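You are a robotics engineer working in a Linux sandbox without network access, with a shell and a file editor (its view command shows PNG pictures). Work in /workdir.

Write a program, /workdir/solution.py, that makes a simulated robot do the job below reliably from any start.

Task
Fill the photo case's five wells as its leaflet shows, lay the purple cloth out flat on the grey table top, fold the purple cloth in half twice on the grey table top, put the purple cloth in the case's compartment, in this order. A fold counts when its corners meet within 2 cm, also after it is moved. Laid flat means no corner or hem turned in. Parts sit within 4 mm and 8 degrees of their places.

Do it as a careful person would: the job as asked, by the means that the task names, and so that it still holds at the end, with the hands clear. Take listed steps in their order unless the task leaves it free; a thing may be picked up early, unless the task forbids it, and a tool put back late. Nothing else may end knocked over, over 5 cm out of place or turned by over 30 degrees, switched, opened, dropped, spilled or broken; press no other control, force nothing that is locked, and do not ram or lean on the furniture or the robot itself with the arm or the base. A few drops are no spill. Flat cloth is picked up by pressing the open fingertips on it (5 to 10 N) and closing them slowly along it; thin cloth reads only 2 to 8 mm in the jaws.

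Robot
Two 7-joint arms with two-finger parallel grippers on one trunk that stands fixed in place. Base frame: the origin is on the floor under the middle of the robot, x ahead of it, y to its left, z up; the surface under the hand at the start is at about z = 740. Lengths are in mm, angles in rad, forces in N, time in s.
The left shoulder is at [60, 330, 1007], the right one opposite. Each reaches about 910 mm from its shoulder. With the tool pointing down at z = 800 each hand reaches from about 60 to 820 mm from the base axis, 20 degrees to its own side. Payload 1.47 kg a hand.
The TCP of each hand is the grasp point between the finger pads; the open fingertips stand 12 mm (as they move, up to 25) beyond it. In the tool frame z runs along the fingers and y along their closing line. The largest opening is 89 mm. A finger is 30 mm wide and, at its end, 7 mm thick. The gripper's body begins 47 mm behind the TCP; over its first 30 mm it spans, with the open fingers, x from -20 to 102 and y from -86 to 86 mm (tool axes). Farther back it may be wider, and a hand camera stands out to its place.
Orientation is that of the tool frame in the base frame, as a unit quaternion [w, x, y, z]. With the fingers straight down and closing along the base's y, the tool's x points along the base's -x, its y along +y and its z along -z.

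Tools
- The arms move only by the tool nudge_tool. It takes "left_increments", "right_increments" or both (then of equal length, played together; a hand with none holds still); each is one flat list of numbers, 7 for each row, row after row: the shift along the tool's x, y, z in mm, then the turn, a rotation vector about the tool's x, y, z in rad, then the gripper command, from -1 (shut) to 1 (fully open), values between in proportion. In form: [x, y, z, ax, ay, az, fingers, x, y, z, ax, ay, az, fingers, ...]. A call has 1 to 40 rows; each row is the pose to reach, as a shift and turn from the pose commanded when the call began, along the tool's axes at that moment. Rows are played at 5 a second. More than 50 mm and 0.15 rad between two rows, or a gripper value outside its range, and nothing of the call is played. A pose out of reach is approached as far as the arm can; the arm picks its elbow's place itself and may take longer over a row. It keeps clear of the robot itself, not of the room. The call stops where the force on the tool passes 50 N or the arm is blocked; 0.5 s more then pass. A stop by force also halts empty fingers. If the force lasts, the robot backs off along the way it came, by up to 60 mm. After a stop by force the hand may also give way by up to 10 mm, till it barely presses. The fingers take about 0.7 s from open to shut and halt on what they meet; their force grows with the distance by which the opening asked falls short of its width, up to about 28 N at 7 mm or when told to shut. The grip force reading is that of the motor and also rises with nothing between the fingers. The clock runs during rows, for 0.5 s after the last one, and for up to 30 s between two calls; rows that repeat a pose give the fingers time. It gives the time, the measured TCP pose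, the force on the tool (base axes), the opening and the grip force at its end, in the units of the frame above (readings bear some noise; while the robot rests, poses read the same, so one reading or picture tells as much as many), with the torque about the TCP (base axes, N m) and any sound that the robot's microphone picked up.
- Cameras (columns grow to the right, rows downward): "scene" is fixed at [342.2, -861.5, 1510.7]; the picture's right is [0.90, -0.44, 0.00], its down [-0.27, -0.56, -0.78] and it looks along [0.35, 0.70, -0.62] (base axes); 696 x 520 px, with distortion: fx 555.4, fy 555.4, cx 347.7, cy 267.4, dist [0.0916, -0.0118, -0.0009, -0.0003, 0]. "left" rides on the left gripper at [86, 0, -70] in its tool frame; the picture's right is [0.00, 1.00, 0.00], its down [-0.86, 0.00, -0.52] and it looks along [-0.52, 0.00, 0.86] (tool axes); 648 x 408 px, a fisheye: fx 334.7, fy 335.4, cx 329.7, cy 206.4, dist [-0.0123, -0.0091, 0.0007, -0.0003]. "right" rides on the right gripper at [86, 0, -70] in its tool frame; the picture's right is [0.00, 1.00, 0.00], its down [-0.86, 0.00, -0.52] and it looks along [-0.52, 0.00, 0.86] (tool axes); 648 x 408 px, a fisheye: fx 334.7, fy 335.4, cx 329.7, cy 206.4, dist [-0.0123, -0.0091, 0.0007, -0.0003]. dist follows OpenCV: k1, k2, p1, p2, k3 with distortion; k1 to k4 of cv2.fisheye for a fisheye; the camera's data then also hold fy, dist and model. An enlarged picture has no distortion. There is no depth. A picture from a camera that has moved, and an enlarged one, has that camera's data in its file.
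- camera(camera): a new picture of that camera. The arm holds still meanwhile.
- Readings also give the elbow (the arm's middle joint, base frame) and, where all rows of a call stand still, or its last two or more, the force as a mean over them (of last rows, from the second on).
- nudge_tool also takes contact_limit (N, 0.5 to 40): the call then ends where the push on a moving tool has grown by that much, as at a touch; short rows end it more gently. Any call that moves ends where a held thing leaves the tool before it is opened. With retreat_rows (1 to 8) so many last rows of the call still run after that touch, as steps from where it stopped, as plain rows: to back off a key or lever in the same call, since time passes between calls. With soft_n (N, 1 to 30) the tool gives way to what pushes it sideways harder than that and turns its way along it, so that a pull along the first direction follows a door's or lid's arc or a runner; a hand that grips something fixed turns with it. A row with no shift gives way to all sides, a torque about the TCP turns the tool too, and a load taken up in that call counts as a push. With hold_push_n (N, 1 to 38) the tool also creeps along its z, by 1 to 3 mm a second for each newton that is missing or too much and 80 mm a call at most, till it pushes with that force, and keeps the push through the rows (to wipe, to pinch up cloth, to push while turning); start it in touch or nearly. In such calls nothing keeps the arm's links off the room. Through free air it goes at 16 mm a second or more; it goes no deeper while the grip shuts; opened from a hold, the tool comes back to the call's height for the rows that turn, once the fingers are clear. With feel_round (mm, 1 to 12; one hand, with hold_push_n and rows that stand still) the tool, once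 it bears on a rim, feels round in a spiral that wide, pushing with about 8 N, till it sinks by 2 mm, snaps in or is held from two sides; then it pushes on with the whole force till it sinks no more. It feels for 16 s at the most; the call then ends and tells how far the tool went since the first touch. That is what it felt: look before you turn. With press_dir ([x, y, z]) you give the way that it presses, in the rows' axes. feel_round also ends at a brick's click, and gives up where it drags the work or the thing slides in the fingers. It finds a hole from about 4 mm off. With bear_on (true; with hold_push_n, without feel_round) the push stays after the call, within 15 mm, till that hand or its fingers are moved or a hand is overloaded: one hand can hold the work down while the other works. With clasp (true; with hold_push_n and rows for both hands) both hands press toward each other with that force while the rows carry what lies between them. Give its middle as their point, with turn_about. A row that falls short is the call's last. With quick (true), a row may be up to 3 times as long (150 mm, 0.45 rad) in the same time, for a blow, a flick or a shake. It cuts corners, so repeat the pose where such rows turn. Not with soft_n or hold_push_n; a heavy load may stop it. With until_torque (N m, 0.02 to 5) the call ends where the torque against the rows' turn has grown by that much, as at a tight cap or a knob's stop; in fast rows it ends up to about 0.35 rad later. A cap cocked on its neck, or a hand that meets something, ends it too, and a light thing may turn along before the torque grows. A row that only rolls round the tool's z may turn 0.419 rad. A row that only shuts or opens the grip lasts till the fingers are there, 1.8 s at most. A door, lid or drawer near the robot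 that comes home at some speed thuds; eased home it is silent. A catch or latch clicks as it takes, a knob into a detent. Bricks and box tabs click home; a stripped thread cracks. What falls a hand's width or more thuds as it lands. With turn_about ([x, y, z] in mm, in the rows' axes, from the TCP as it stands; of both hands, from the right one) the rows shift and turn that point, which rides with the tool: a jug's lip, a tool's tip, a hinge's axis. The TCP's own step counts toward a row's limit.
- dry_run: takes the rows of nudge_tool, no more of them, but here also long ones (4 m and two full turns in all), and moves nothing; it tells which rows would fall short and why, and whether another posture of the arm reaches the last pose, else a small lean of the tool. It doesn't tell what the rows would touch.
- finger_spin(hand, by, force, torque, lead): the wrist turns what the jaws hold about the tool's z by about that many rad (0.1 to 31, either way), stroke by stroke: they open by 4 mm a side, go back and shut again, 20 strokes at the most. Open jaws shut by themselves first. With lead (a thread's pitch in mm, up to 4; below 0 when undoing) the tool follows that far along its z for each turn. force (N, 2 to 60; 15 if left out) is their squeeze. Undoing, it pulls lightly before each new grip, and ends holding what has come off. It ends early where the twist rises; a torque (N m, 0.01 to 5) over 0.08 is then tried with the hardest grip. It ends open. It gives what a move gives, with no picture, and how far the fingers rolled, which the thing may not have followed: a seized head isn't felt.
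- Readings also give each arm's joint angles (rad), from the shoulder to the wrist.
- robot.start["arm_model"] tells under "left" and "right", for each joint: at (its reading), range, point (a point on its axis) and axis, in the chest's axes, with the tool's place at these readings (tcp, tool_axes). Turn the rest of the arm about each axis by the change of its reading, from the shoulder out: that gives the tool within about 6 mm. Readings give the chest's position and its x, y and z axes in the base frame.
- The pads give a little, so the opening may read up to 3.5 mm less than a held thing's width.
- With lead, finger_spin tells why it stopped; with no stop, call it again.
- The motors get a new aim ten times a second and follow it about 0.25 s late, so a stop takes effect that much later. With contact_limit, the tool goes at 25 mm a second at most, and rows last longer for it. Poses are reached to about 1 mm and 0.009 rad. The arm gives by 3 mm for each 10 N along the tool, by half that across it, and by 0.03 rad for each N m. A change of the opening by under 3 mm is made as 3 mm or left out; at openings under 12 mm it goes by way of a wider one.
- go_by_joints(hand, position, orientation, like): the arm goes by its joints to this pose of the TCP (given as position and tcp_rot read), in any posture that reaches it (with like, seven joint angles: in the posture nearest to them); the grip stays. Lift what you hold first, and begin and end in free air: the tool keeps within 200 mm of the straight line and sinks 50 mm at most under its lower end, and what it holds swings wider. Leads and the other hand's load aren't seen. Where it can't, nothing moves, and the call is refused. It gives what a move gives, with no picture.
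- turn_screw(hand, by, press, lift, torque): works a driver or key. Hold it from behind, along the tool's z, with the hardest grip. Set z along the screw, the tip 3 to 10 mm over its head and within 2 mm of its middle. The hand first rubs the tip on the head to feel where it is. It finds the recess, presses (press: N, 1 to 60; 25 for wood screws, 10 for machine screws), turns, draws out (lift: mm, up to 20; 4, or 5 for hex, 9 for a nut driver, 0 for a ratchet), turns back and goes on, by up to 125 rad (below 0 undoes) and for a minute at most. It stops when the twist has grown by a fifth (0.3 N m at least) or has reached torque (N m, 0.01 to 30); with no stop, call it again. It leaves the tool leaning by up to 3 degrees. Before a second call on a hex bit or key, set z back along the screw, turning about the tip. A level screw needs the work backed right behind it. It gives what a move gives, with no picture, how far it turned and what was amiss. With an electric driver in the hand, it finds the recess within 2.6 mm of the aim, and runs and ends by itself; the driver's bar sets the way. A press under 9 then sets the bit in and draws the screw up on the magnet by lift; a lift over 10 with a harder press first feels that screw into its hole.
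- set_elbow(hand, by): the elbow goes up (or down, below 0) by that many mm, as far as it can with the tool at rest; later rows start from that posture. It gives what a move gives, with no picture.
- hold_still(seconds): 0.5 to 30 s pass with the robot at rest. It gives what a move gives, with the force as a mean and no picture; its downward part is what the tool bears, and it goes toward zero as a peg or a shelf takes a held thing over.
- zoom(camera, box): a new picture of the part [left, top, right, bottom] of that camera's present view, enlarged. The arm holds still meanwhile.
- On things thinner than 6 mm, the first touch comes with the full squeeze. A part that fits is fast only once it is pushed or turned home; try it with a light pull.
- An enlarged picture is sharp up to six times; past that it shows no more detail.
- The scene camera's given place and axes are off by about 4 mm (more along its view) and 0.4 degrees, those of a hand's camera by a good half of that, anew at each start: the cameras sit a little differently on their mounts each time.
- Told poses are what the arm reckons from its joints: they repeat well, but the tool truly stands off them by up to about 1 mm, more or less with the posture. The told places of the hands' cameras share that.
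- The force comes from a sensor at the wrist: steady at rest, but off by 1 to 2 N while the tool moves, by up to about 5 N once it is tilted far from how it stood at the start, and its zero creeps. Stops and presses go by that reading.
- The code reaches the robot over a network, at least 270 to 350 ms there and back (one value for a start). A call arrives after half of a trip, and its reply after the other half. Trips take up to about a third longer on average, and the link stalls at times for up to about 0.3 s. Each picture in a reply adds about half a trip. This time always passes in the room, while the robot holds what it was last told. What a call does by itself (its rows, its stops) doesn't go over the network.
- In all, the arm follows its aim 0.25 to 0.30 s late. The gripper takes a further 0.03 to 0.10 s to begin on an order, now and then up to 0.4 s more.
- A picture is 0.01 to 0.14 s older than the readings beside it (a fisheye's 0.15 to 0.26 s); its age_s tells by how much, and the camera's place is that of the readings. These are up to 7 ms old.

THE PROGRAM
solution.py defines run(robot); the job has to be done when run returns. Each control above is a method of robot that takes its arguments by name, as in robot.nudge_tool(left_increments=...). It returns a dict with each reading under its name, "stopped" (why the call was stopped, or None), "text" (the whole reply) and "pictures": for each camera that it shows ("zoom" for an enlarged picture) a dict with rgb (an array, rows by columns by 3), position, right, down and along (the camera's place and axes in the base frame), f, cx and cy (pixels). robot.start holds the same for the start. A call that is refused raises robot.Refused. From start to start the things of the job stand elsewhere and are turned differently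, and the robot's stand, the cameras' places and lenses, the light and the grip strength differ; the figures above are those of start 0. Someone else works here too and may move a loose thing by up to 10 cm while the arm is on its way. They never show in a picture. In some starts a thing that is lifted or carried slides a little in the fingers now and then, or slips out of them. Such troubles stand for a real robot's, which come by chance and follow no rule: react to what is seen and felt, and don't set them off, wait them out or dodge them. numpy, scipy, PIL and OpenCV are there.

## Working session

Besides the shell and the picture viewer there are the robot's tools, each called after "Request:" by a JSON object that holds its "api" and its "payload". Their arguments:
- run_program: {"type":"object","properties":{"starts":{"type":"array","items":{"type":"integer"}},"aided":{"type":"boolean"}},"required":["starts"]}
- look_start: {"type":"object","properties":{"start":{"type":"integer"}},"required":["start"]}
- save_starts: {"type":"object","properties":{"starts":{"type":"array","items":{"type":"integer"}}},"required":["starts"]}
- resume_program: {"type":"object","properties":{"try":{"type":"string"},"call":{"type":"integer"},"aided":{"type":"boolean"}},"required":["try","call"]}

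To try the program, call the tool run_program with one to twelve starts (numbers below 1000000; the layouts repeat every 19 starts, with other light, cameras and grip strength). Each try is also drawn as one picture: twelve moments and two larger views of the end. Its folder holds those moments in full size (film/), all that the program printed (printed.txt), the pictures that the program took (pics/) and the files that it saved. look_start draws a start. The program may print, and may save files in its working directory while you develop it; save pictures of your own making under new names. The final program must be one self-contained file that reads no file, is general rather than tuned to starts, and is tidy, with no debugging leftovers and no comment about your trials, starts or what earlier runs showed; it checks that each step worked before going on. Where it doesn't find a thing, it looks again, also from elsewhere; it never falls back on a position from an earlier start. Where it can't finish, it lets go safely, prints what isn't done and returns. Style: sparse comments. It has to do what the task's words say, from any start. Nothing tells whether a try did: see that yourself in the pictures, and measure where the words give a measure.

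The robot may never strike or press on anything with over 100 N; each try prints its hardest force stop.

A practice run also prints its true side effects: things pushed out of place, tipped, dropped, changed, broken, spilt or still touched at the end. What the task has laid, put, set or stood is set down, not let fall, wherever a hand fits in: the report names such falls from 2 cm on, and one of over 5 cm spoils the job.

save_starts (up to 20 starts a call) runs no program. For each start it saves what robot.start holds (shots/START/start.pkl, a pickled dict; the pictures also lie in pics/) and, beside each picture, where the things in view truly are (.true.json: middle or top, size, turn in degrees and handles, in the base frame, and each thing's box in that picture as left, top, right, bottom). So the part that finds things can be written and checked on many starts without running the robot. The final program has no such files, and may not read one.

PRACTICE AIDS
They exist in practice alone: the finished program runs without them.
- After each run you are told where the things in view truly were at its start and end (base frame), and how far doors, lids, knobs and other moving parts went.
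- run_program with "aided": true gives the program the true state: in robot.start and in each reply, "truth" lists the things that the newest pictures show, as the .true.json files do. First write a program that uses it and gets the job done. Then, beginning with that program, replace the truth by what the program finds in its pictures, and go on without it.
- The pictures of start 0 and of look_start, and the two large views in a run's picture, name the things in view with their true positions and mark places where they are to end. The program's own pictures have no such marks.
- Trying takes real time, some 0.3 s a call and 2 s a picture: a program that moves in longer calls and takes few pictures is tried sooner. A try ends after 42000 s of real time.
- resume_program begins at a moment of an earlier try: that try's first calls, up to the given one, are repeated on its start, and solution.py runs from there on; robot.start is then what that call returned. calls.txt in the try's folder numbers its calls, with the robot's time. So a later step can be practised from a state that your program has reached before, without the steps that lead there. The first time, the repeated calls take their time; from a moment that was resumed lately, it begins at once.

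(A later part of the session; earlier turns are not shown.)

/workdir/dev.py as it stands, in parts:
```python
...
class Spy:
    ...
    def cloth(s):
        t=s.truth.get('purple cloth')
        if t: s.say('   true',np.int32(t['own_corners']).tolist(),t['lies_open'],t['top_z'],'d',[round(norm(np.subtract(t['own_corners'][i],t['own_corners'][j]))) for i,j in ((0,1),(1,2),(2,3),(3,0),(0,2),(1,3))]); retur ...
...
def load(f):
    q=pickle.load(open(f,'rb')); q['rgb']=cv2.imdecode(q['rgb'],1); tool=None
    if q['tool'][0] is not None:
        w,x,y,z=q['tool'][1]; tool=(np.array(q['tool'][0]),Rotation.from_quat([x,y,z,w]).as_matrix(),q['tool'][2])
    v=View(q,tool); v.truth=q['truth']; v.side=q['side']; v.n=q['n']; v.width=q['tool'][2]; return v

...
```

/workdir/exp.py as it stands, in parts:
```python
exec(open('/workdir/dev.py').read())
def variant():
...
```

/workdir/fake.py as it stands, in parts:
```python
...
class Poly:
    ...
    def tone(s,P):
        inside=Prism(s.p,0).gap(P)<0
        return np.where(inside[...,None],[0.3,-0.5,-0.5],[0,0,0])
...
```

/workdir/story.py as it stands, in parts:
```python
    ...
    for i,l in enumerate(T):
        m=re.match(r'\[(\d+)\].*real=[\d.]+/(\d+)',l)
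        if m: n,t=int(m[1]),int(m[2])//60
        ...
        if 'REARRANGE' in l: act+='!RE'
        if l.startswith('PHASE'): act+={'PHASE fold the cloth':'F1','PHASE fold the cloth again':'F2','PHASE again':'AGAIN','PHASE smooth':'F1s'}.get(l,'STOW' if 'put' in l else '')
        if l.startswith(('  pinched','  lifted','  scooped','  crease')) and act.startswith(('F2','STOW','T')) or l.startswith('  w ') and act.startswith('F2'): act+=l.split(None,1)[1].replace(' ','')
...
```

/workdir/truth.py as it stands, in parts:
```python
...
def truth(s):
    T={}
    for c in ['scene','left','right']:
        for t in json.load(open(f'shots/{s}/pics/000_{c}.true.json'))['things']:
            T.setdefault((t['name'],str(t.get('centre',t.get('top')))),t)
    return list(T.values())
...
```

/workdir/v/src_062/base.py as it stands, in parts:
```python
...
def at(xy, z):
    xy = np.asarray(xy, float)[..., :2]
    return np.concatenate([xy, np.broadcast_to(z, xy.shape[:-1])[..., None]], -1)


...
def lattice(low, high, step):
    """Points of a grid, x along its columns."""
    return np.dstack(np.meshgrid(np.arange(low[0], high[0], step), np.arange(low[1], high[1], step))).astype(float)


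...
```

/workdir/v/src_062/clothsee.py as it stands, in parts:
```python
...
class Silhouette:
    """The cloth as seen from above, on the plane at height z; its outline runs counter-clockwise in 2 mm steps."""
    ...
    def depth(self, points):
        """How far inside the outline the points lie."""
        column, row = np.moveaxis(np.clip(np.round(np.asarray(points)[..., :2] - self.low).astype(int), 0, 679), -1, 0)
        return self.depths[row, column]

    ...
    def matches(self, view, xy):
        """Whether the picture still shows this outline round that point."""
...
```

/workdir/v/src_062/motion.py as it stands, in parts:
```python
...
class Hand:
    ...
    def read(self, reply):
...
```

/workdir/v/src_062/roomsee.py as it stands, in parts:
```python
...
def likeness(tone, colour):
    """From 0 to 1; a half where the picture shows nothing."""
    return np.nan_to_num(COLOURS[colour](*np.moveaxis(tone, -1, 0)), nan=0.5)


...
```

View /workdir/v/a.png

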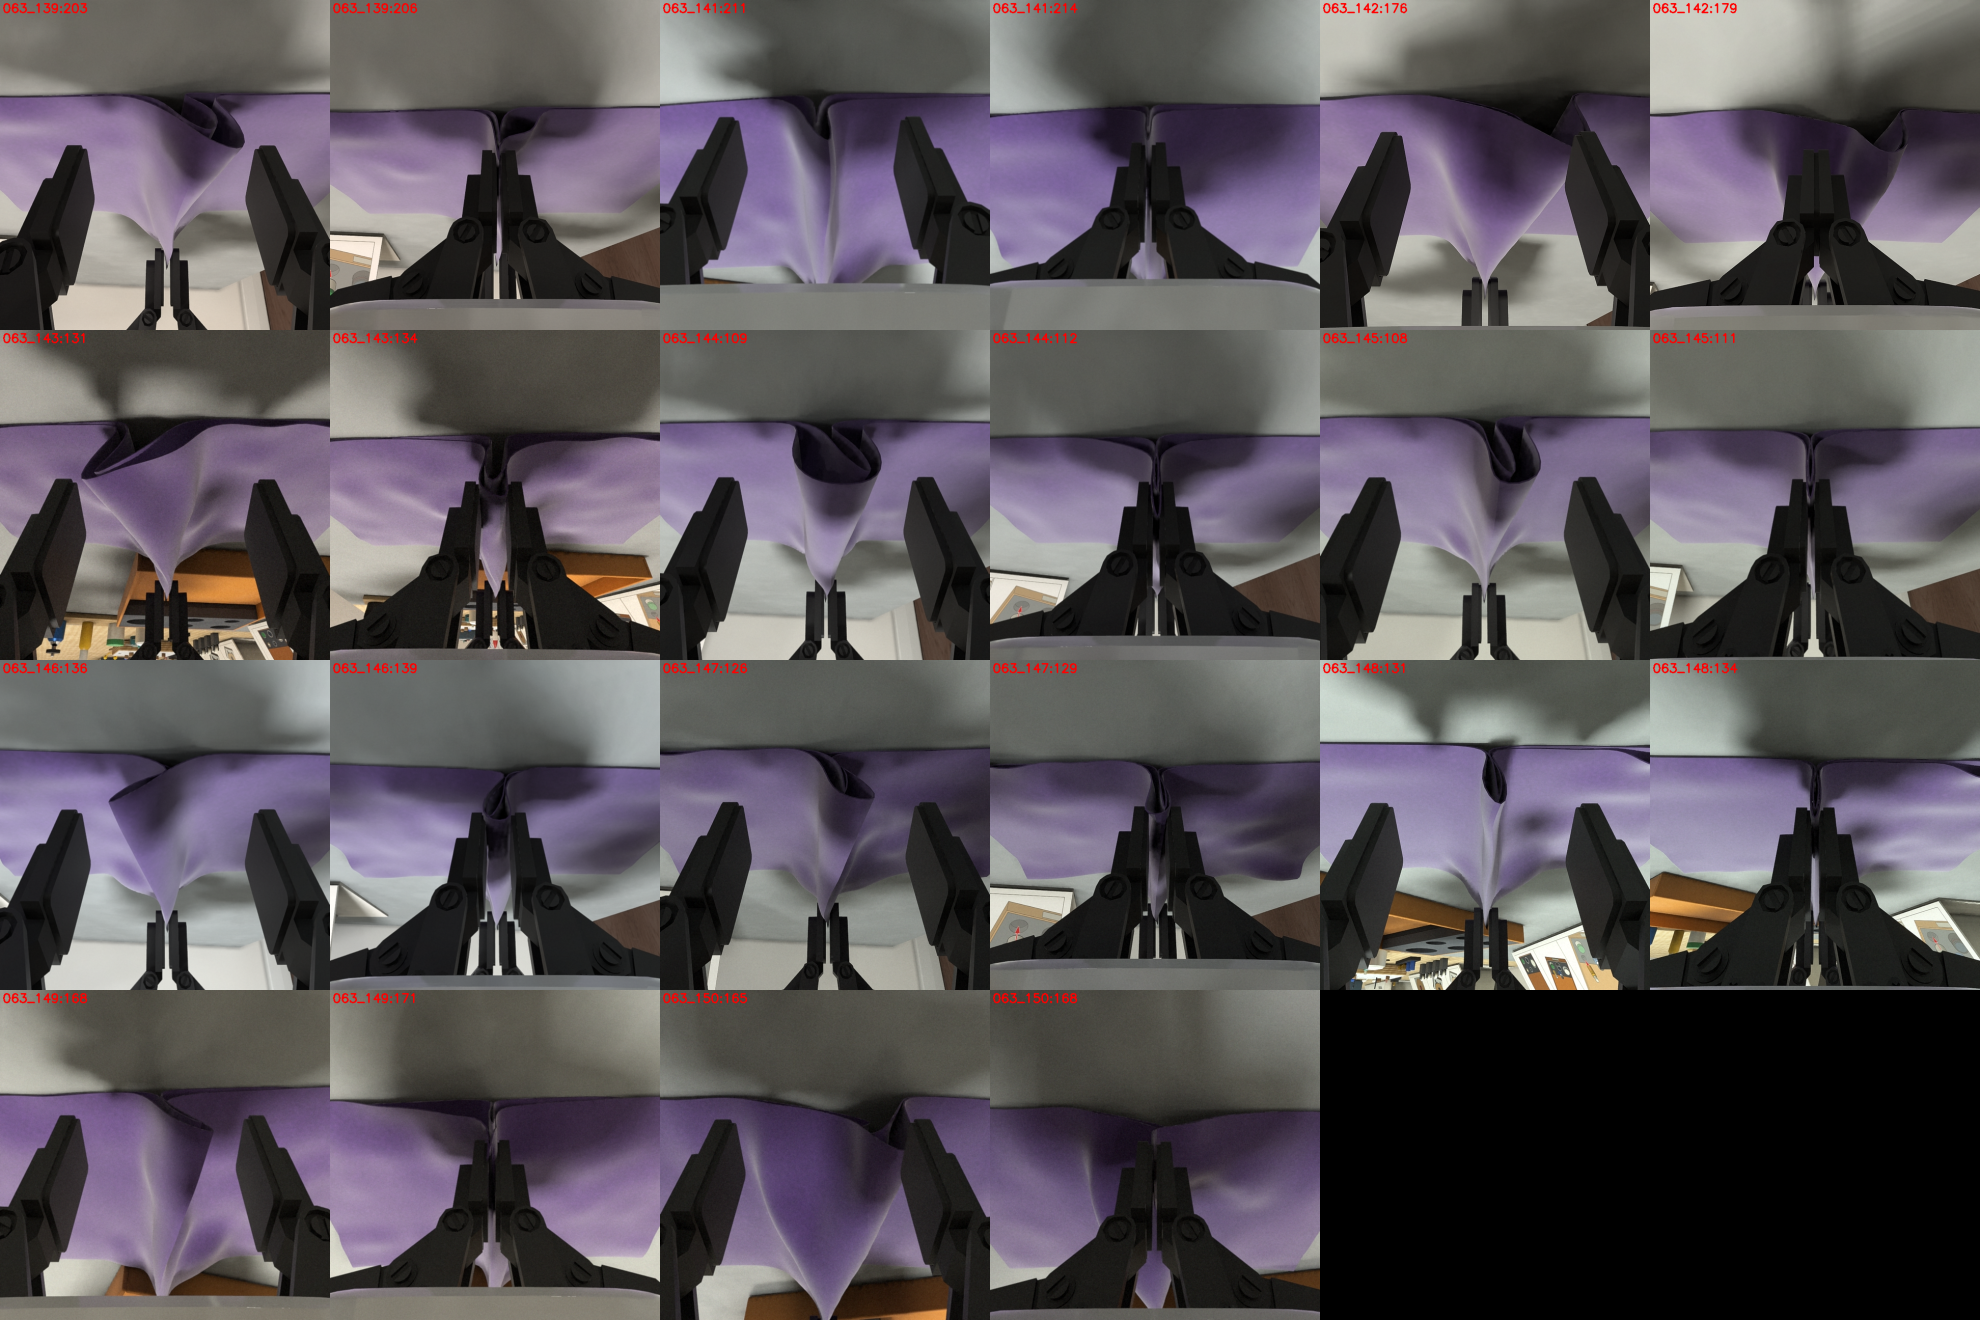

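```bash
cd /workdir
grep -n "def smooth_strip" -A24 v/src_054/cloth.py; for d in runs/054_start*; do echo $d; grep -A40 "PHASE smooth" $d/log.txt | grep "survey\|true\|NO SMOOTH" | cut -c1-190 | head -6; done 2>/dev/null | head -70
```

```text
386:    def smooth_strip(self, shape):
387-        """Lift the once folded cloth by the ends of its crease and lay it down again."""
388-        crease = shape.edge_facing(self.ahead)
389-        spots = [(shape.inside(crease, 10, share), facing(crease)) for share in (0.12, 0.88)]
390-        sheet = Sheet(CLOTH_SIDE - 0.24 * length_of(crease), 150, 95, 12, SLANT, CLOTH_SIDE)
391-        return any(self.hang_and_lay(self.planner.grasps(facing(crease), 40, spots, slant), sheet, self.lure_strip,
392-                                     lambda grasp, route: self.scoop(grasp, route, shape)) for slant in (SLANT, 32))
393-
394-    def hang_and_lay(self, grasps, sheet, lure, take):
395-        """Take the cloth by the best of those grasps and lay it doubled; False if none is in reach."""
396-        def frames(grasp, end, goal):
397-            return [grasp.start, grasp.frame(grasp.middle, grasp.ahead, sheet.top, min(grasp.span, sheet.span - 2)),
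398-                    *sheet.carry(grasp, grasp.middle, grasp.ahead, end, goal, sheet.span - 2), *sheet.lay(grasp, end, goal)]
399-
400-        way = self.planner.best_way([(0, grasp) for grasp in grasps], sheet, lure, frames)
401-        if way and take(way[0], way[3]):
402-            _, end, self.ahead, route = way
403-            self.room.cloth = end - sheet.hang / 2 * heading(self.ahead)
404-            self.lay(route, 1, 32)
405-        return bool(way)
406-
407-    def is_strip(self, shape):
408-        return shape.is_oblong((150, 180), (320, 358), 10, 22)
409-
410-    def is_packet(self, shape):
runs/054_start104
survey [477.7, 74.4] 48.0 [([562.0, -78.0], 0.1), ([571.0, 230.0], 0.0), ([399.0, 243.0], 0.2), ([402.0, -97.0], 0.4)] [169, 310, 173, 342]
   true [[399, 239, 741], [409, -98, 743], [390, -75, 741], [408, 233, 751]] 0.47 763.0 d [337, 30, 309, 15, 314, 331]
survey [478.3, 74.3] 48.1 [([561.0, -79.0], 0.2), ([572.0, 230.0], 0.0), ([399.0, 243.0], 0.2), ([401.0, -97.0], 0.5)] [169, 311, 173, 341]
   true [[399, 239, 741], [409, -98, 743], [390, -75, 741], [408, 233, 751]] 0.47 763.0 d [337, 30, 309, 15, 314, 331]
   true [[416, 234, 740], [417, -90, 740], [416, -70, 741], [420, 224, 757]] 0.46 762.0 d [324, 20, 294, 20, 304, 314]
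   true [[695, 159, 1050], [618, -141, 1060], [623, -122, 1061], [697, 156, 1078]] 0.19 1079.0 d [310, 20, 288, 28, 290, 308]
runs/054_start106
survey [441.1, 106.9] 44.6 [([597.0, 30.0], 0.0), ([587.0, 196.0], 0.0), ([286.0, 180.0], 0.0), ([294.0, 13.0], 0.0)] [169, 305, 167, 304]
   true [[587, 197, 742], [593, 185, 741], [283, 183, 741], [289, 185, 741]] 0.46 770.0 d [13, 310, 6, 298, 304, 304]
survey [440.5, 106.3] 44.9 [([598.0, 34.0], 0.0), ([585.0, 200.0], 0.0), ([284.0, 177.0], 0.0), ([294.0, 11.0], 0.0)] [169, 307, 168, 305]
   true [[586, 200, 743], [591, 189, 741], [280, 180, 741], [286, 182, 741]] 0.46 769.0 d [12, 311, 6, 301, 307, 305]
   true [[590, 180, 742], [586, 194, 741], [282, 197, 746], [289, 163, 743]] 0.45 760.0 d [15, 304, 35, 301, 308, 299]
   true [[704, 335, 1062], [710, 346, 762], [726, 14, 755], [705, 45, 1063]] 0.16 1081.0 d [300, 332, 310, 290, 445, 426]
runs/054_start107
survey [478.3, 96.4] 48.8 [([446.0, -90.0], 0.5), ([602.0, -33.0], 0.0), ([529.0, 272.0], 0.0), ([359.0, 242.0], 0.0)] [345, 171, 313, 173]
   true [[366, 241, 741], [454, -87, 753], [434, -70, 746], [358, 240, 741]] 0.49 760.0 d [340, 27, 319, 8, 318, 341]
NO SMOOTH
   true [[356, 235, 747], [464, -76, 754], [454, -51, 754], [378, 242, 742]] 0.47 770.0 d [329, 27, 303, 24, 302, 330]
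   true [[567, 95, 833], [686, -72, 1073], [685, -46, 1074], [691, 253, 1061]] 0.3 1087.0 d [316, 26, 299, 304, 303, 325]
   true [[604, 99, 827], [685, -89, 1076], [686, -61, 1070], [691, 277, 1062]] 0.24 1082.0 d [322, 29, 338, 307, 302, 366]
runs/054_start108
survey [397.2, 152.4] 44.5 [([399.0, -20.0], 0.0), ([547.0, 240.0], 0.0), ([409.0, 324.0], 0.0), ([252.0, 54.0], 0.0)] [167, 299, 167, 314]
   true [[411, 323, 764], [260, 54, 757], [251, 55, 747], [413, 306, 741]] 0.46 766.0 d [309, 13, 299, 29, 313, 295]
survey [400.9, 151.4] 45.2 [([404.0, -22.0], 0.0), ([553.0, 237.0], 0.0), ([418.0, 325.0], 0.0), ([255.0, 50.0], 0.0)] [168, 300, 167, 322]
   true [[419, 324, 764], [263, 50, 757], [253, 51, 746], [421, 307, 741]] 0.47 765.0 d [315, 15, 306, 29, 320, 302]
   true [[435, 312, 777], [271, 44, 754], [270, 42, 753], [430, 310, 743]] 0.44 777.0 d [315, 2, 312, 34, 317, 310]
   true [[697, 248, 1093], [620, -52, 1074], [619, -55, 1073], [699, 239, 1060]] 0.16 1093.0 d [310, 3, 305, 34, 314, 302]
runs/054_start109
survey [449.2, 119.8] 45.1 [([493.0, -49.0], 0.0), ([571.0, 244.0], 0.0), ([410.0, 289.0], 0.0), ([329.0, -9.0], 0.0)] [168, 304, 168, 310]
   true [[411, 291, 741], [415, 289, 754], [328, -12, 752], [350, 0, 740]] 0.47 763.0 d [14, 313, 28, 297, 314, 297]
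survey [452.0, 119.4] 45.7 [([497.0, -50.0], 0.0), ([575.0, 244.0], 0.0), ([416.0, 293.0], 0.0), ([334.0, -14.0], 0.0)] [167, 306, 167, 320]
   true [[418, 295, 741], [422, 293, 754], [333, -18, 752], [353, -4, 740]] 0.48 761.0 d [14, 323, 27, 306, 325, 305]
   true [[436, 288, 741], [436, 286, 776], [353, -19, 773], [354, -3, 741]] 0.44 776.0 d [35, 316, 36, 302, 320, 302]
   true [[702, 232, 1060], [699, 233, 1096], [615, -70, 1095], [624, -55, 1061]] 0.16 1097.0 d [36, 314, 38, 297, 316, 300]
runs/054_start110
survey [365.1, 224.6] 45.4 [([407.0, 54.0], 0.0), ([474.0, 352.0], 1.6), ([308.0, 382.0], 0.2), ([246.0, 96.0], 0.0)] [170, 326, 168, 297]
   true [[462, 372, 741], [400, 77, 741], [409, 54, 743], [474, 350, 757]] 0.46 764.0 d [301, 25, 303, 30, 322, 283]
survey [365.2, 224.7] 45.5 [([407.0, 54.0], 0.0), ([475.0, 352.0], 1.7), ([309.0, 383.0], 0.1), ([246.0, 96.0], 0.0)] [171, 326, 168, 297]
   true [[462, 372, 741], [400, 77, 741], [409, 54, 743], [474, 350, 757]] 0.46 764.0 d [301, 25, 303, 30, 322, 283]
   true [[481, 373, 744], [397, 68, 740], [395, 61, 744], [457, 342, 779]] 0.43 779.0 d [316, 8, 290, 53, 324, 283]
   true [[357, 255, 824], [227, 117, 1059], [225, 110, 1064], [298, 387, 1099]] 0.23 1099.0 d [302, 9, 289, 311, 310, 282]
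runs/054_start111
survey [449.5, 171.9] 50.0 [([631.0, 125.0], 0.0), ([591.0, 293.0], 0.0), ([267.0, 217.0], 0.1), ([306.0, 51.0], 0.2)] [173, 333, 173, 332]
   true [[273, 216, 745], [271, 212, 746], [593, 294, 741], [585, 291, 751]] 0.49 756.0 d [5, 332, 13, 321, 329, 324]
   true [[287, 218, 746], [287, 215, 746], [579, 289, 741], [572, 286, 751]] 0.43 790.0 d [3, 301, 13, 293, 301, 294]
   true [[288, 219, 746], [288, 216, 746], [576, 289, 741], [569, 286, 751]] 0.43 794.0 d [3, 297, 13, 289, 296, 290]
survey [445.6, 173.6] 49.1 [([625.0, 130.0], 0.0), ([583.0, 298.0], 0.0), ([263.0, 209.0], 0.0), ([311.0, 45.0], 0.2)] [170, 326, 172, 333]
   true [[267, 207, 746], [266, 204, 746], [584, 299, 741], [579, 296, 751]] 0.49 760.0 d [3, 332, 12, 324, 330, 326]
runs/054_start112
survey [419.3, 181.2] 45.8 [([541.0, 53.0], 0.0), ([455.0, 353.0], 0.0), ([290.0, 301.0], 0.0), ([378.0, 14.0], 0.0)] [301, 171, 312, 172]
   true [[454, 350, 746], [453, 354, 741], [540, 54, 741], [530, 65, 761]] 0.45 770.0 d [6, 312, 25, 295, 308, 300]
survey [419.1, 181.2] 46.1 [([382.0, 13.0], 0.0), ([544.0, 55.0], 0.0), ([451.0, 354.0], 0.0), ([287.0, 299.0], 0.0)] [302, 172, 314, 172]
   true [[450, 351, 746], [449, 355, 741], [542, 56, 741], [532, 66, 761]] 0.46 770.0 d [6, 313, 24, 297, 309, 301]
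   true [[440, 345, 763], [464, 355, 741], [528, 47, 741], [520, 80, 771]] 0.46 771.0 d [34, 315, 45, 277, 311, 282]
   true [[306, 464, 1083], [333, 317, 787], [222, 169, 1062], [231, 203, 1092]] 0.28 1092.0 d [332, 331, 46, 272, 307, 341]
runs/054_start114
survey [443.5, 170.1] 48.5 [([393.0, -5.0], 0.0), ([561.0, 25.0], 0.0), ([480.0, 353.0], 0.8), ([316.0, 307.0], 0.0)] [321, 170, 336, 171]
   true [[476, 344, 741], [474, 326, 741], [563, 26, 741], [552, 27, 759]] 0.49 759.0 d [18, 313, 21, 326, 330, 310]
survey [442.6, 169.8] 48.7 [([391.0, -5.0], 0.0), ([559.0, 24.0], 0.0), ([479.0, 353.0], 0.7), ([314.0, 305.0], 0.0)] [319, 170, 338, 172]
   true [[475, 344, 741], [473, 327, 741], [561, 25, 741], [551, 26, 759]] 0.49 759.0 d [17, 315, 21, 327, 330, 311]
   true [[464, 346, 742], [475, 319, 740], [573, 31, 741], [542, 27, 758]] 0.46 763.0 d [29, 304, 36, 329, 333, 300]
   true [[337, 441, 1061], [337, 409, 1059], [368, 241, 837], [252, 128, 1080]] 0.23 1085.0 d [32, 280, 292, 325, 302, 294]
runs/054_start116
survey [490.8, 77.1] 45.9 [([409.0, -81.0], 0.0), ([580.0, -74.0], 0.0), ([576.0, 234.0], 0.0), ([405.0, 234.0], 0.0)] [313, 170, 307, 170]
   true [[406, 228, 741], [413, -76, 741], [409, -81, 741], [406, 233, 741]] 0.47 770.0 d [304, 6, 314, 5, 309, 309]
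NO SMOOTH
   true [[424, 228, 743], [415, -63, 741], [429, -78, 743], [423, 231, 747]] 0.44 761.0 d [291, 21, 309, 5, 306, 294]
   true [[690, 234, 1062], [615, 102, 821], [690, -68, 1062], [689, 238, 1066]] 0.23 1082.0 d [285, 304, 306, 6, 302, 290]
   true [[690, 257, 1062], [613, 96, 832], [690, -90, 1063], [689, 260, 1066]] 0.22 1082.0 d [291, 306, 350, 5, 347, 296]
```

```bash
cd /workdir; sed -n 1,257p src/base.py
```

```text
from contextlib import suppress
from functools import cache, cached_property
from itertools import islice, permutations, product

import cv2
import numpy as np
from scipy import ndimage
from scipy.interpolate import BPoly
from scipy.spatial import ConvexHull
from scipy.spatial.transform import Rotation

TABLE_Z = 740.0
UP = np.array([0.0, 0.0, 1.0])
MAX_OPENING = 89.0
CAMERA_IN_TOOL = np.array([86.0, 0.0, -70.0])
CAMERA_PITCH = 31.1
GRIPPER_BODY = np.array([[[-24, -52, -90], [24, 52, -47]], [[-58, -20, -123], [-24, 20, -85]],
                         [[-37, -52, -160], [37, 52, -90]], [[-45, -55, -270], [45, 55, -160]],
                         [[74, -14, -101], [110, 14, -68]]], float)


class GiveUp(Exception):
    """A step cannot be finished."""


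# ---------------------------------------------------------------- geometry

def norm(v):
    return float(np.linalg.norm(v))


def unit(v):
    v = np.asarray(v, float)
    return v / np.maximum(np.linalg.norm(v, axis=-1, keepdims=True), 1e-9)


def dot(a, b):
    return (a * b).sum(-1)


def ramp(value, zero, one):
    return np.clip((value - zero) / (one - zero), 0, 1)


def at(xy, z):
    xy = np.asarray(xy, float)[..., :2]
    return np.concatenate([xy, np.broadcast_to(z, xy.shape[:-1])[..., None]], -1)


def heading(degrees):
    a = np.radians(degrees)
    return np.stack([np.cos(a), np.sin(a)], -1)


def bearing(v):
    return float(np.degrees(np.arctan2(v[1], v[0])))


def wrap(degrees):
    return (degrees + 180.0) % 360.0 - 180.0


def left_of(v):
    return np.array([-v[1], v[0]])


def turn(axis, degrees):
    return Rotation.from_rotvec(unit(axis) * np.radians(degrees)).as_matrix()


def angle_between(a, b):
    return float(np.degrees(np.arccos(np.clip(unit(a) @ unit(b), -1, 1))))


def lattice(low, high, step):
    """Points of a grid, x along its columns."""
    return np.dstack(np.meshgrid(np.arange(low[0], high[0], step), np.arange(low[1], high[1], step))).astype(float)


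def tool_axes(yaw, pitch=0.0, roll=0.0):
    """Fingers down, the camera facing `yaw`; pitch swings the fingertips toward that heading."""
    return turn(UP, yaw) @ np.diag([-1.0, 1.0, -1.0]) @ turn([0, 1, 0], -pitch) @ turn([0, 0, 1], roll)


def tip_length(opening):
    """How far the fingertips stand beyond the TCP; the linkage pushes them out as it shuts."""
    return np.sqrt(55.0 ** 2 - (opening / 2 - 8) ** 2) - 29.5


def upper_side(rot):
    """The way from the lower finger to the upper one; nil if they stand about level."""
    return np.sign(rot[2, 1]) * (abs(rot[2, 1]) > 0.25) * rot[:, 1]


def finger_blocks(opening):
    """Pads and links as (low corner, high corner) in the tool's axes."""
    blocks = np.array([[[-15.5, 0, -41], [15.5, 7, 0]], [[-8, 7, -41], [8, 14, -12]],
                       [[-15, 0, -65], [15, 21, -41]], [[-8, 15, -100], [8, 50, -60]]]) + [0, opening / 2, tip_length(opening)]
    return [*blocks, *np.sort(blocks * [1, -1, 1], axis=1)]


def skin(blocks, step):
    """Points over the faces of blocks."""
    points = []
    for low, high in blocks:
        grid = np.stack(np.meshgrid(*[np.linspace(a, b, int(np.ceil((b - a) / step)) + 1) for a, b in zip(low, high)]), -1)
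        points.append(grid[((grid == low) | (grid == high)).any(-1)])
    return np.vstack(points)


@cache
def gripper_points(opening):
    return np.vstack([skin(finger_blocks(opening), 11), skin(GRIPPER_BODY, 24)])


class Prism:
    """The convex hull of some points on the table, up to a height."""

    def __init__(self, points, top):
        self.sides, self.top = ConvexHull(points).equations, top

    def gap(self, points):
        return (np.asarray(points, float)[..., :2] @ self.sides[:, :2].T + self.sides[:, 2]).max(-1)

    def distance(self, points):
        side, above = self.gap(points), points[..., 2] - self.top
        return np.hypot(np.maximum(side, 0), np.maximum(above, 0)) + np.minimum(np.maximum(side, above), 0)


class Box(Prism):
    """An upright box standing on the table; `yaw` is the heading of its length."""

    def __init__(self, centre, yaw, length, width, top=TABLE_Z):
        self.centre, self.yaw, self.top = np.array(centre[:2], float), yaw, top
        self.half = np.array([length, width]) / 2
        self.axes = np.array([heading(yaw), heading(yaw + 90)])

    def point(self, local):
        return self.centre + np.asarray(local, float) @ self.axes

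    def local(self, points):
        return (np.asarray(points, float)[..., :2] - self.centre) @ self.axes.T

    def corners(self):
        return self.point(self.half * [[1, 1], [-1, 1], [-1, -1], [1, -1]])

    def outline(self, per_side=16):
        corners, steps = self.corners(), np.arange(per_side)[:, None, None] / per_side
        return (corners + steps * (np.roll(corners, -1, 0) - corners)).reshape(-1, 2)

    def gap(self, points):
        """Distance from the footprint, negative inside it."""
        over = np.abs(self.local(points)) - self.half
        return np.linalg.norm(np.maximum(over, 0), axis=-1) + np.minimum(over.max(-1), 0)


# ---------------------------------------------------------------- cameras

class View:
    """A picture with its camera model."""

    def __init__(self, picture, tool=None, mount=None, cast=(0, 0, 0)):
        self.rgb = np.ascontiguousarray(picture["rgb"], np.uint8)
        self.size = np.array(self.rgb.shape[1::-1])
        self.cast = cast
        self.told_origin = np.array(picture["position"], float)
        axes = np.array([picture["right"], picture["down"], picture["along"]], float).T
        u, _, vt = np.linalg.svd(axes)
        self.told_axes = u @ vt
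        self.focal = np.array([picture["f"], picture.get("fy", picture["f"])], float)
        self.centre = np.array([picture["cx"], picture["cy"]], float)
        self.model = picture.get("model")
        self.dist = np.array(picture.get("dist", np.zeros(5)), float)
        self.tool = tool
        self.remount(mount)

    def remount(self, mount):
        self.origin, self.axes = self.told_origin, self.told_axes
        if mount is not None and self.tool is not None:
            tool_rot = self.tool[1]
            self.origin = self.told_origin + tool_rot @ mount[:3]
            self.axes = Rotation.from_rotvec(tool_rot @ mount[3:] / 1000).as_matrix() @ self.told_axes

    @cached_property
    def raw_tone(self):
        red, green, blue = cv2.split(np.log((cv2.GaussianBlur(self.rgb.astype(np.float32), (0, 0), 0.8) + 8) / 160))
        tone = cv2.merge([red - green, green - blue, (red + green + blue) / 3])
        for block in [*finger_blocks(self.tool[2]), GRIPPER_BODY[0]] if self.tool else []:
            points = self.tool[0] + skin([block + [[-1], [1]]], 15) @ self.tool[1].T
            hull = cv2.convexHull(np.int32(np.clip(self.project(points), -9999, 9999)))
            cv2.fillConvexPoly(tone, hull, (np.nan,) * 3)
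        return tone

    def tone_at(self, pixels):
        """Logs of red over green, green over blue and brightness; NaN outside the picture and on the gripper."""
        flat = np.asarray(pixels, np.float32).reshape(-1, 2)
        rows = np.zeros((len(flat) // 1024 + 1, 1024, 2), np.float32)
        rows.reshape(-1, 2)[:len(flat)] = np.clip(flat, -9, 9999)
        tone = cv2.remap(self.raw_tone, rows, None, cv2.INTER_LINEAR, borderValue=(np.nan,) * 3)
        return tone.reshape(-1, 3)[:len(flat)].reshape(np.shape(pixels)[:-1] + (3,)) - np.float32(self.cast)

    def tone(self, points):
        return self.tone_at(self.project(points))

    def _spread(self, theta):
        k, t2 = self.dist, theta * theta
        return 1 + t2 * (k[0] + t2 * (k[1] + t2 * (k[2] + t2 * k[3])))

    def _distort(self, xy):
        k1, k2, p1, p2, k3 = self.dist
        x, y = xy[..., 0], xy[..., 1]
        r2 = np.minimum(x * x + y * y, 1.5)
        gain = 1 + r2 * (k1 + r2 * (k2 + r2 * k3))
        return np.stack([x * gain + 2 * p1 * x * y + p2 * (r2 + 2 * x * x),
                         y * gain + p1 * (r2 + 2 * y * y) + 2 * p2 * x * y], -1)

    def project(self, points):
        local = (np.asarray(points, float) - self.origin) @ self.axes
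        if self.model == "fisheye":
            radius = np.maximum(np.hypot(local[..., 0], local[..., 1]), 1e-9)
            theta = np.minimum(np.arctan2(radius, local[..., 2]), 1.6)
            xy = local[..., :2] * (theta * self._spread(theta) / radius)[..., None]
        else:
            xy = local[..., :2] / np.maximum(local[..., 2:], 1e-3)
            if self.model is not None:
                xy = self._distort(xy)
        return xy * self.focal + self.centre

    def rays(self, pixels):
        seen = (np.asarray(pixels, float) - self.centre) / self.focal
        if self.model == "fisheye":
            radius = np.maximum(np.linalg.norm(seen, axis=-1, keepdims=True), 1e-9)
            theta = radius
            for _ in range(8):
                theta = radius / self._spread(theta)
            local = np.concatenate([seen / radius * np.sin(theta), np.cos(theta)], -1)
        else:
            xy = seen
            if self.model is not None:
                for _ in range(8):
                    xy = xy + seen - self._distort(xy)
            local = np.concatenate([xy, np.ones_like(xy[..., :1])], -1)
        world = local @ self.axes.T
        return world / np.linalg.norm(world, axis=-1, keepdims=True)

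    def on_plane(self, pixels, z):
        ray = self.rays(pixels)
        return self.origin + ray * (z - self.origin[2]) / np.minimum(ray[..., 2:], -1e-3)


def largest_blob(mask):
    labels, count = ndimage.label(mask)
    return labels == 1 + np.argmax(np.bincount(labels.ravel())[1:]) if count else mask > 0


def disc(radius):
    return cv2.getStructuringElement(cv2.MORPH_ELLIPSE, (2 * radius + 1, 2 * radius + 1))
```

```bash
cd /workdir; cat > v/t20.py <<'E'
exec(open('/workdir/dev.py').read())
import re
for s in (139,141,144,145,147,148,149):
    T=open(f'runs/063_start{s}/log.txt').read(); L=T.split('\n'); last=None
    for i,l in enumerate(L):
        if l.startswith('survey'):
            n=int(re.match(r'\[(\d+)\]',L[i-1])[1]); c=eval(l[7:l.index(']')+1]); last=(n,np.array(c))
        if l.startswith('  match') and 'fold the cloth again' in '\n'.join(L[:i]):
            n=int(re.match(r'\[(\d+)\]',L[i-1])[1]); v=load(f'runs/063_start{s}/pk/{n:03d}.pkl'); z=load(f'runs/063_start{s}/pk/{last[0]:03d}.pkl')
            sh=Silhouette(z,last[1],749)
            if sh.share>0.3: continue
            xy=v.tool[0]; grid=lattice(xy[:2]-130,xy[:2]+130,3); tone,depth=v.tone(at(grid,749)),sh.depth(grid)
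            out=[]
            for kind,th in (('purple',.5),('sheen',.7)):
                tell=np.isfinite(tone[...,0])&(abs(depth)>8)&(abs(depth)<22); w=((likeness(tone,kind)>th)!=(depth>0))&tell
                out+=[(int((w&(depth>0)).sum()),int((w&(depth<0)).sum()),int(tell.sum()))]
            print(s,n,l,out,v.truth['purple cloth']['top_z'])
E
python3 v/t20.py; grep -n "sheen\|purple" src/*.py | head
```

```text
139 220   match 116 842 [(201, 0, 880), (41, 1, 880)] 758.0
139 231   match 93 884 [(160, 0, 916), (48, 1, 916)] 758.0
139 245   match 111 908 [(154, 0, 913), (23, 0, 913)] 758.0
139 259   match 106 845 [(169, 0, 821), (6, 0, 821)] 758.0
139 273   match 109 897 [(159, 0, 923), (35, 0, 923)] 758.0
139 286   match 107 854 [(159, 0, 840), (4, 1, 840)] 758.0
139 300   match 108 920 [(151, 0, 947), (31, 0, 947)] 758.0
141 226   match 19 760 [(37, 0, 784), (28, 0, 784)] 761.0
141 244   match 12 759 [(40, 0, 778), (25, 0, 778)] 760.0
141 266   match 65 765 [(16, 0, 742), (0, 0, 742)] 759.0
141 287   match 82 781 [(16, 0, 744), (0, 0, 744)] 759.0
144 125   match 88 810 [(116, 5, 830), (13, 9, 830)] 763.0
144 135   match 108 824 [(137, 0, 826), (7, 0, 826)] 763.0
144 149   match 104 847 [(159, 0, 840), (10, 0, 840)] 763.0
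144 163   match 131 795 [(159, 3, 785), (4, 6, 785)] 763.0
144 175   match 143 805 [(148, 4, 789), (8, 7, 789)] 763.0
144 188   match 101 854 [(156, 0, 837), (9, 0, 837)] 763.0
144 202   match 146 810 [(152, 5, 794), (7, 7, 794)] 763.0
145 123   match 51 887 [(198, 1, 895), (10, 4, 895)] 758.0
145 142   match 0 908 [(16, 0, 927), (0, 0, 927)] 758.0
147 143   match 62 822 [(132, 0, 842), (21, 0, 842)] 775.0
147 162   match 20 877 [(80, 0, 872), (9, 0, 872)] 774.0
148 146   match 14 803 [(177, 0, 846), (6, 0, 846)] 757.0
148 166   match 16 867 [(0, 0, 841), (0, 0, 841)] 755.0
149 185   match 15 750 [(42, 0, 752), (6, 0, 752)] 767.0
149 201   match 3 752 [(13, 0, 731), (0, 0, 731)] 766.0
149 221   match 50 762 [(48, 0, 765), (12, 0, 765)] 766.0
149 244   match 48 754 [(49, 0, 756), (11, 0, 756)] 766.0
149 265   match 62 755 [(54, 0, 747), (20, 0, 747)] 766.0
src/clothsee.py:40:        purple = np.uint8(likeness(view.tone(at(grid, z)), "sheen") > 0.7)
src/clothsee.py:41:        self.mask = np.uint8(ndimage.binary_fill_holes(largest_blob(cv2.morphologyEx(purple, cv2.MORPH_CLOSE, disc(3)))))
src/clothsee.py:111:        wrong = ((likeness(tone, "purple") > 0.5) != (depth > 0)) & telling
src/clothsee.py:119:    return any((likeness(view.tone(pad), "purple") > 0.7).mean() > 0.3 for pad in pads)
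src/roomsee.py:13:    "purple": lambda rg, gb, light: ramp(gb, -0.12, -0.28) * ramp(rg, 0.02, 0.1),
src/roomsee.py:14:    "sheen": lambda rg, gb, light: ramp(rg - gb, 0.13, 0.23) * ramp(rg, 0.01, 0.05) * ramp(gb, -0.03, -0.08),
src/roomsee.py:15:    "lined": lambda *tone: np.maximum(COLOURS["orange"](*tone), 0.65 * COLOURS["purple"](*tone)),
src/roomsee.py:170:    purple = np.any([likeness(view.tone(at(grid, TABLE_Z + 15)), "purple") > 0.6 for view in views], axis=0)
src/roomsee.py:171:    blob = largest_blob(purple & (table.gap(grid) < 30))
```

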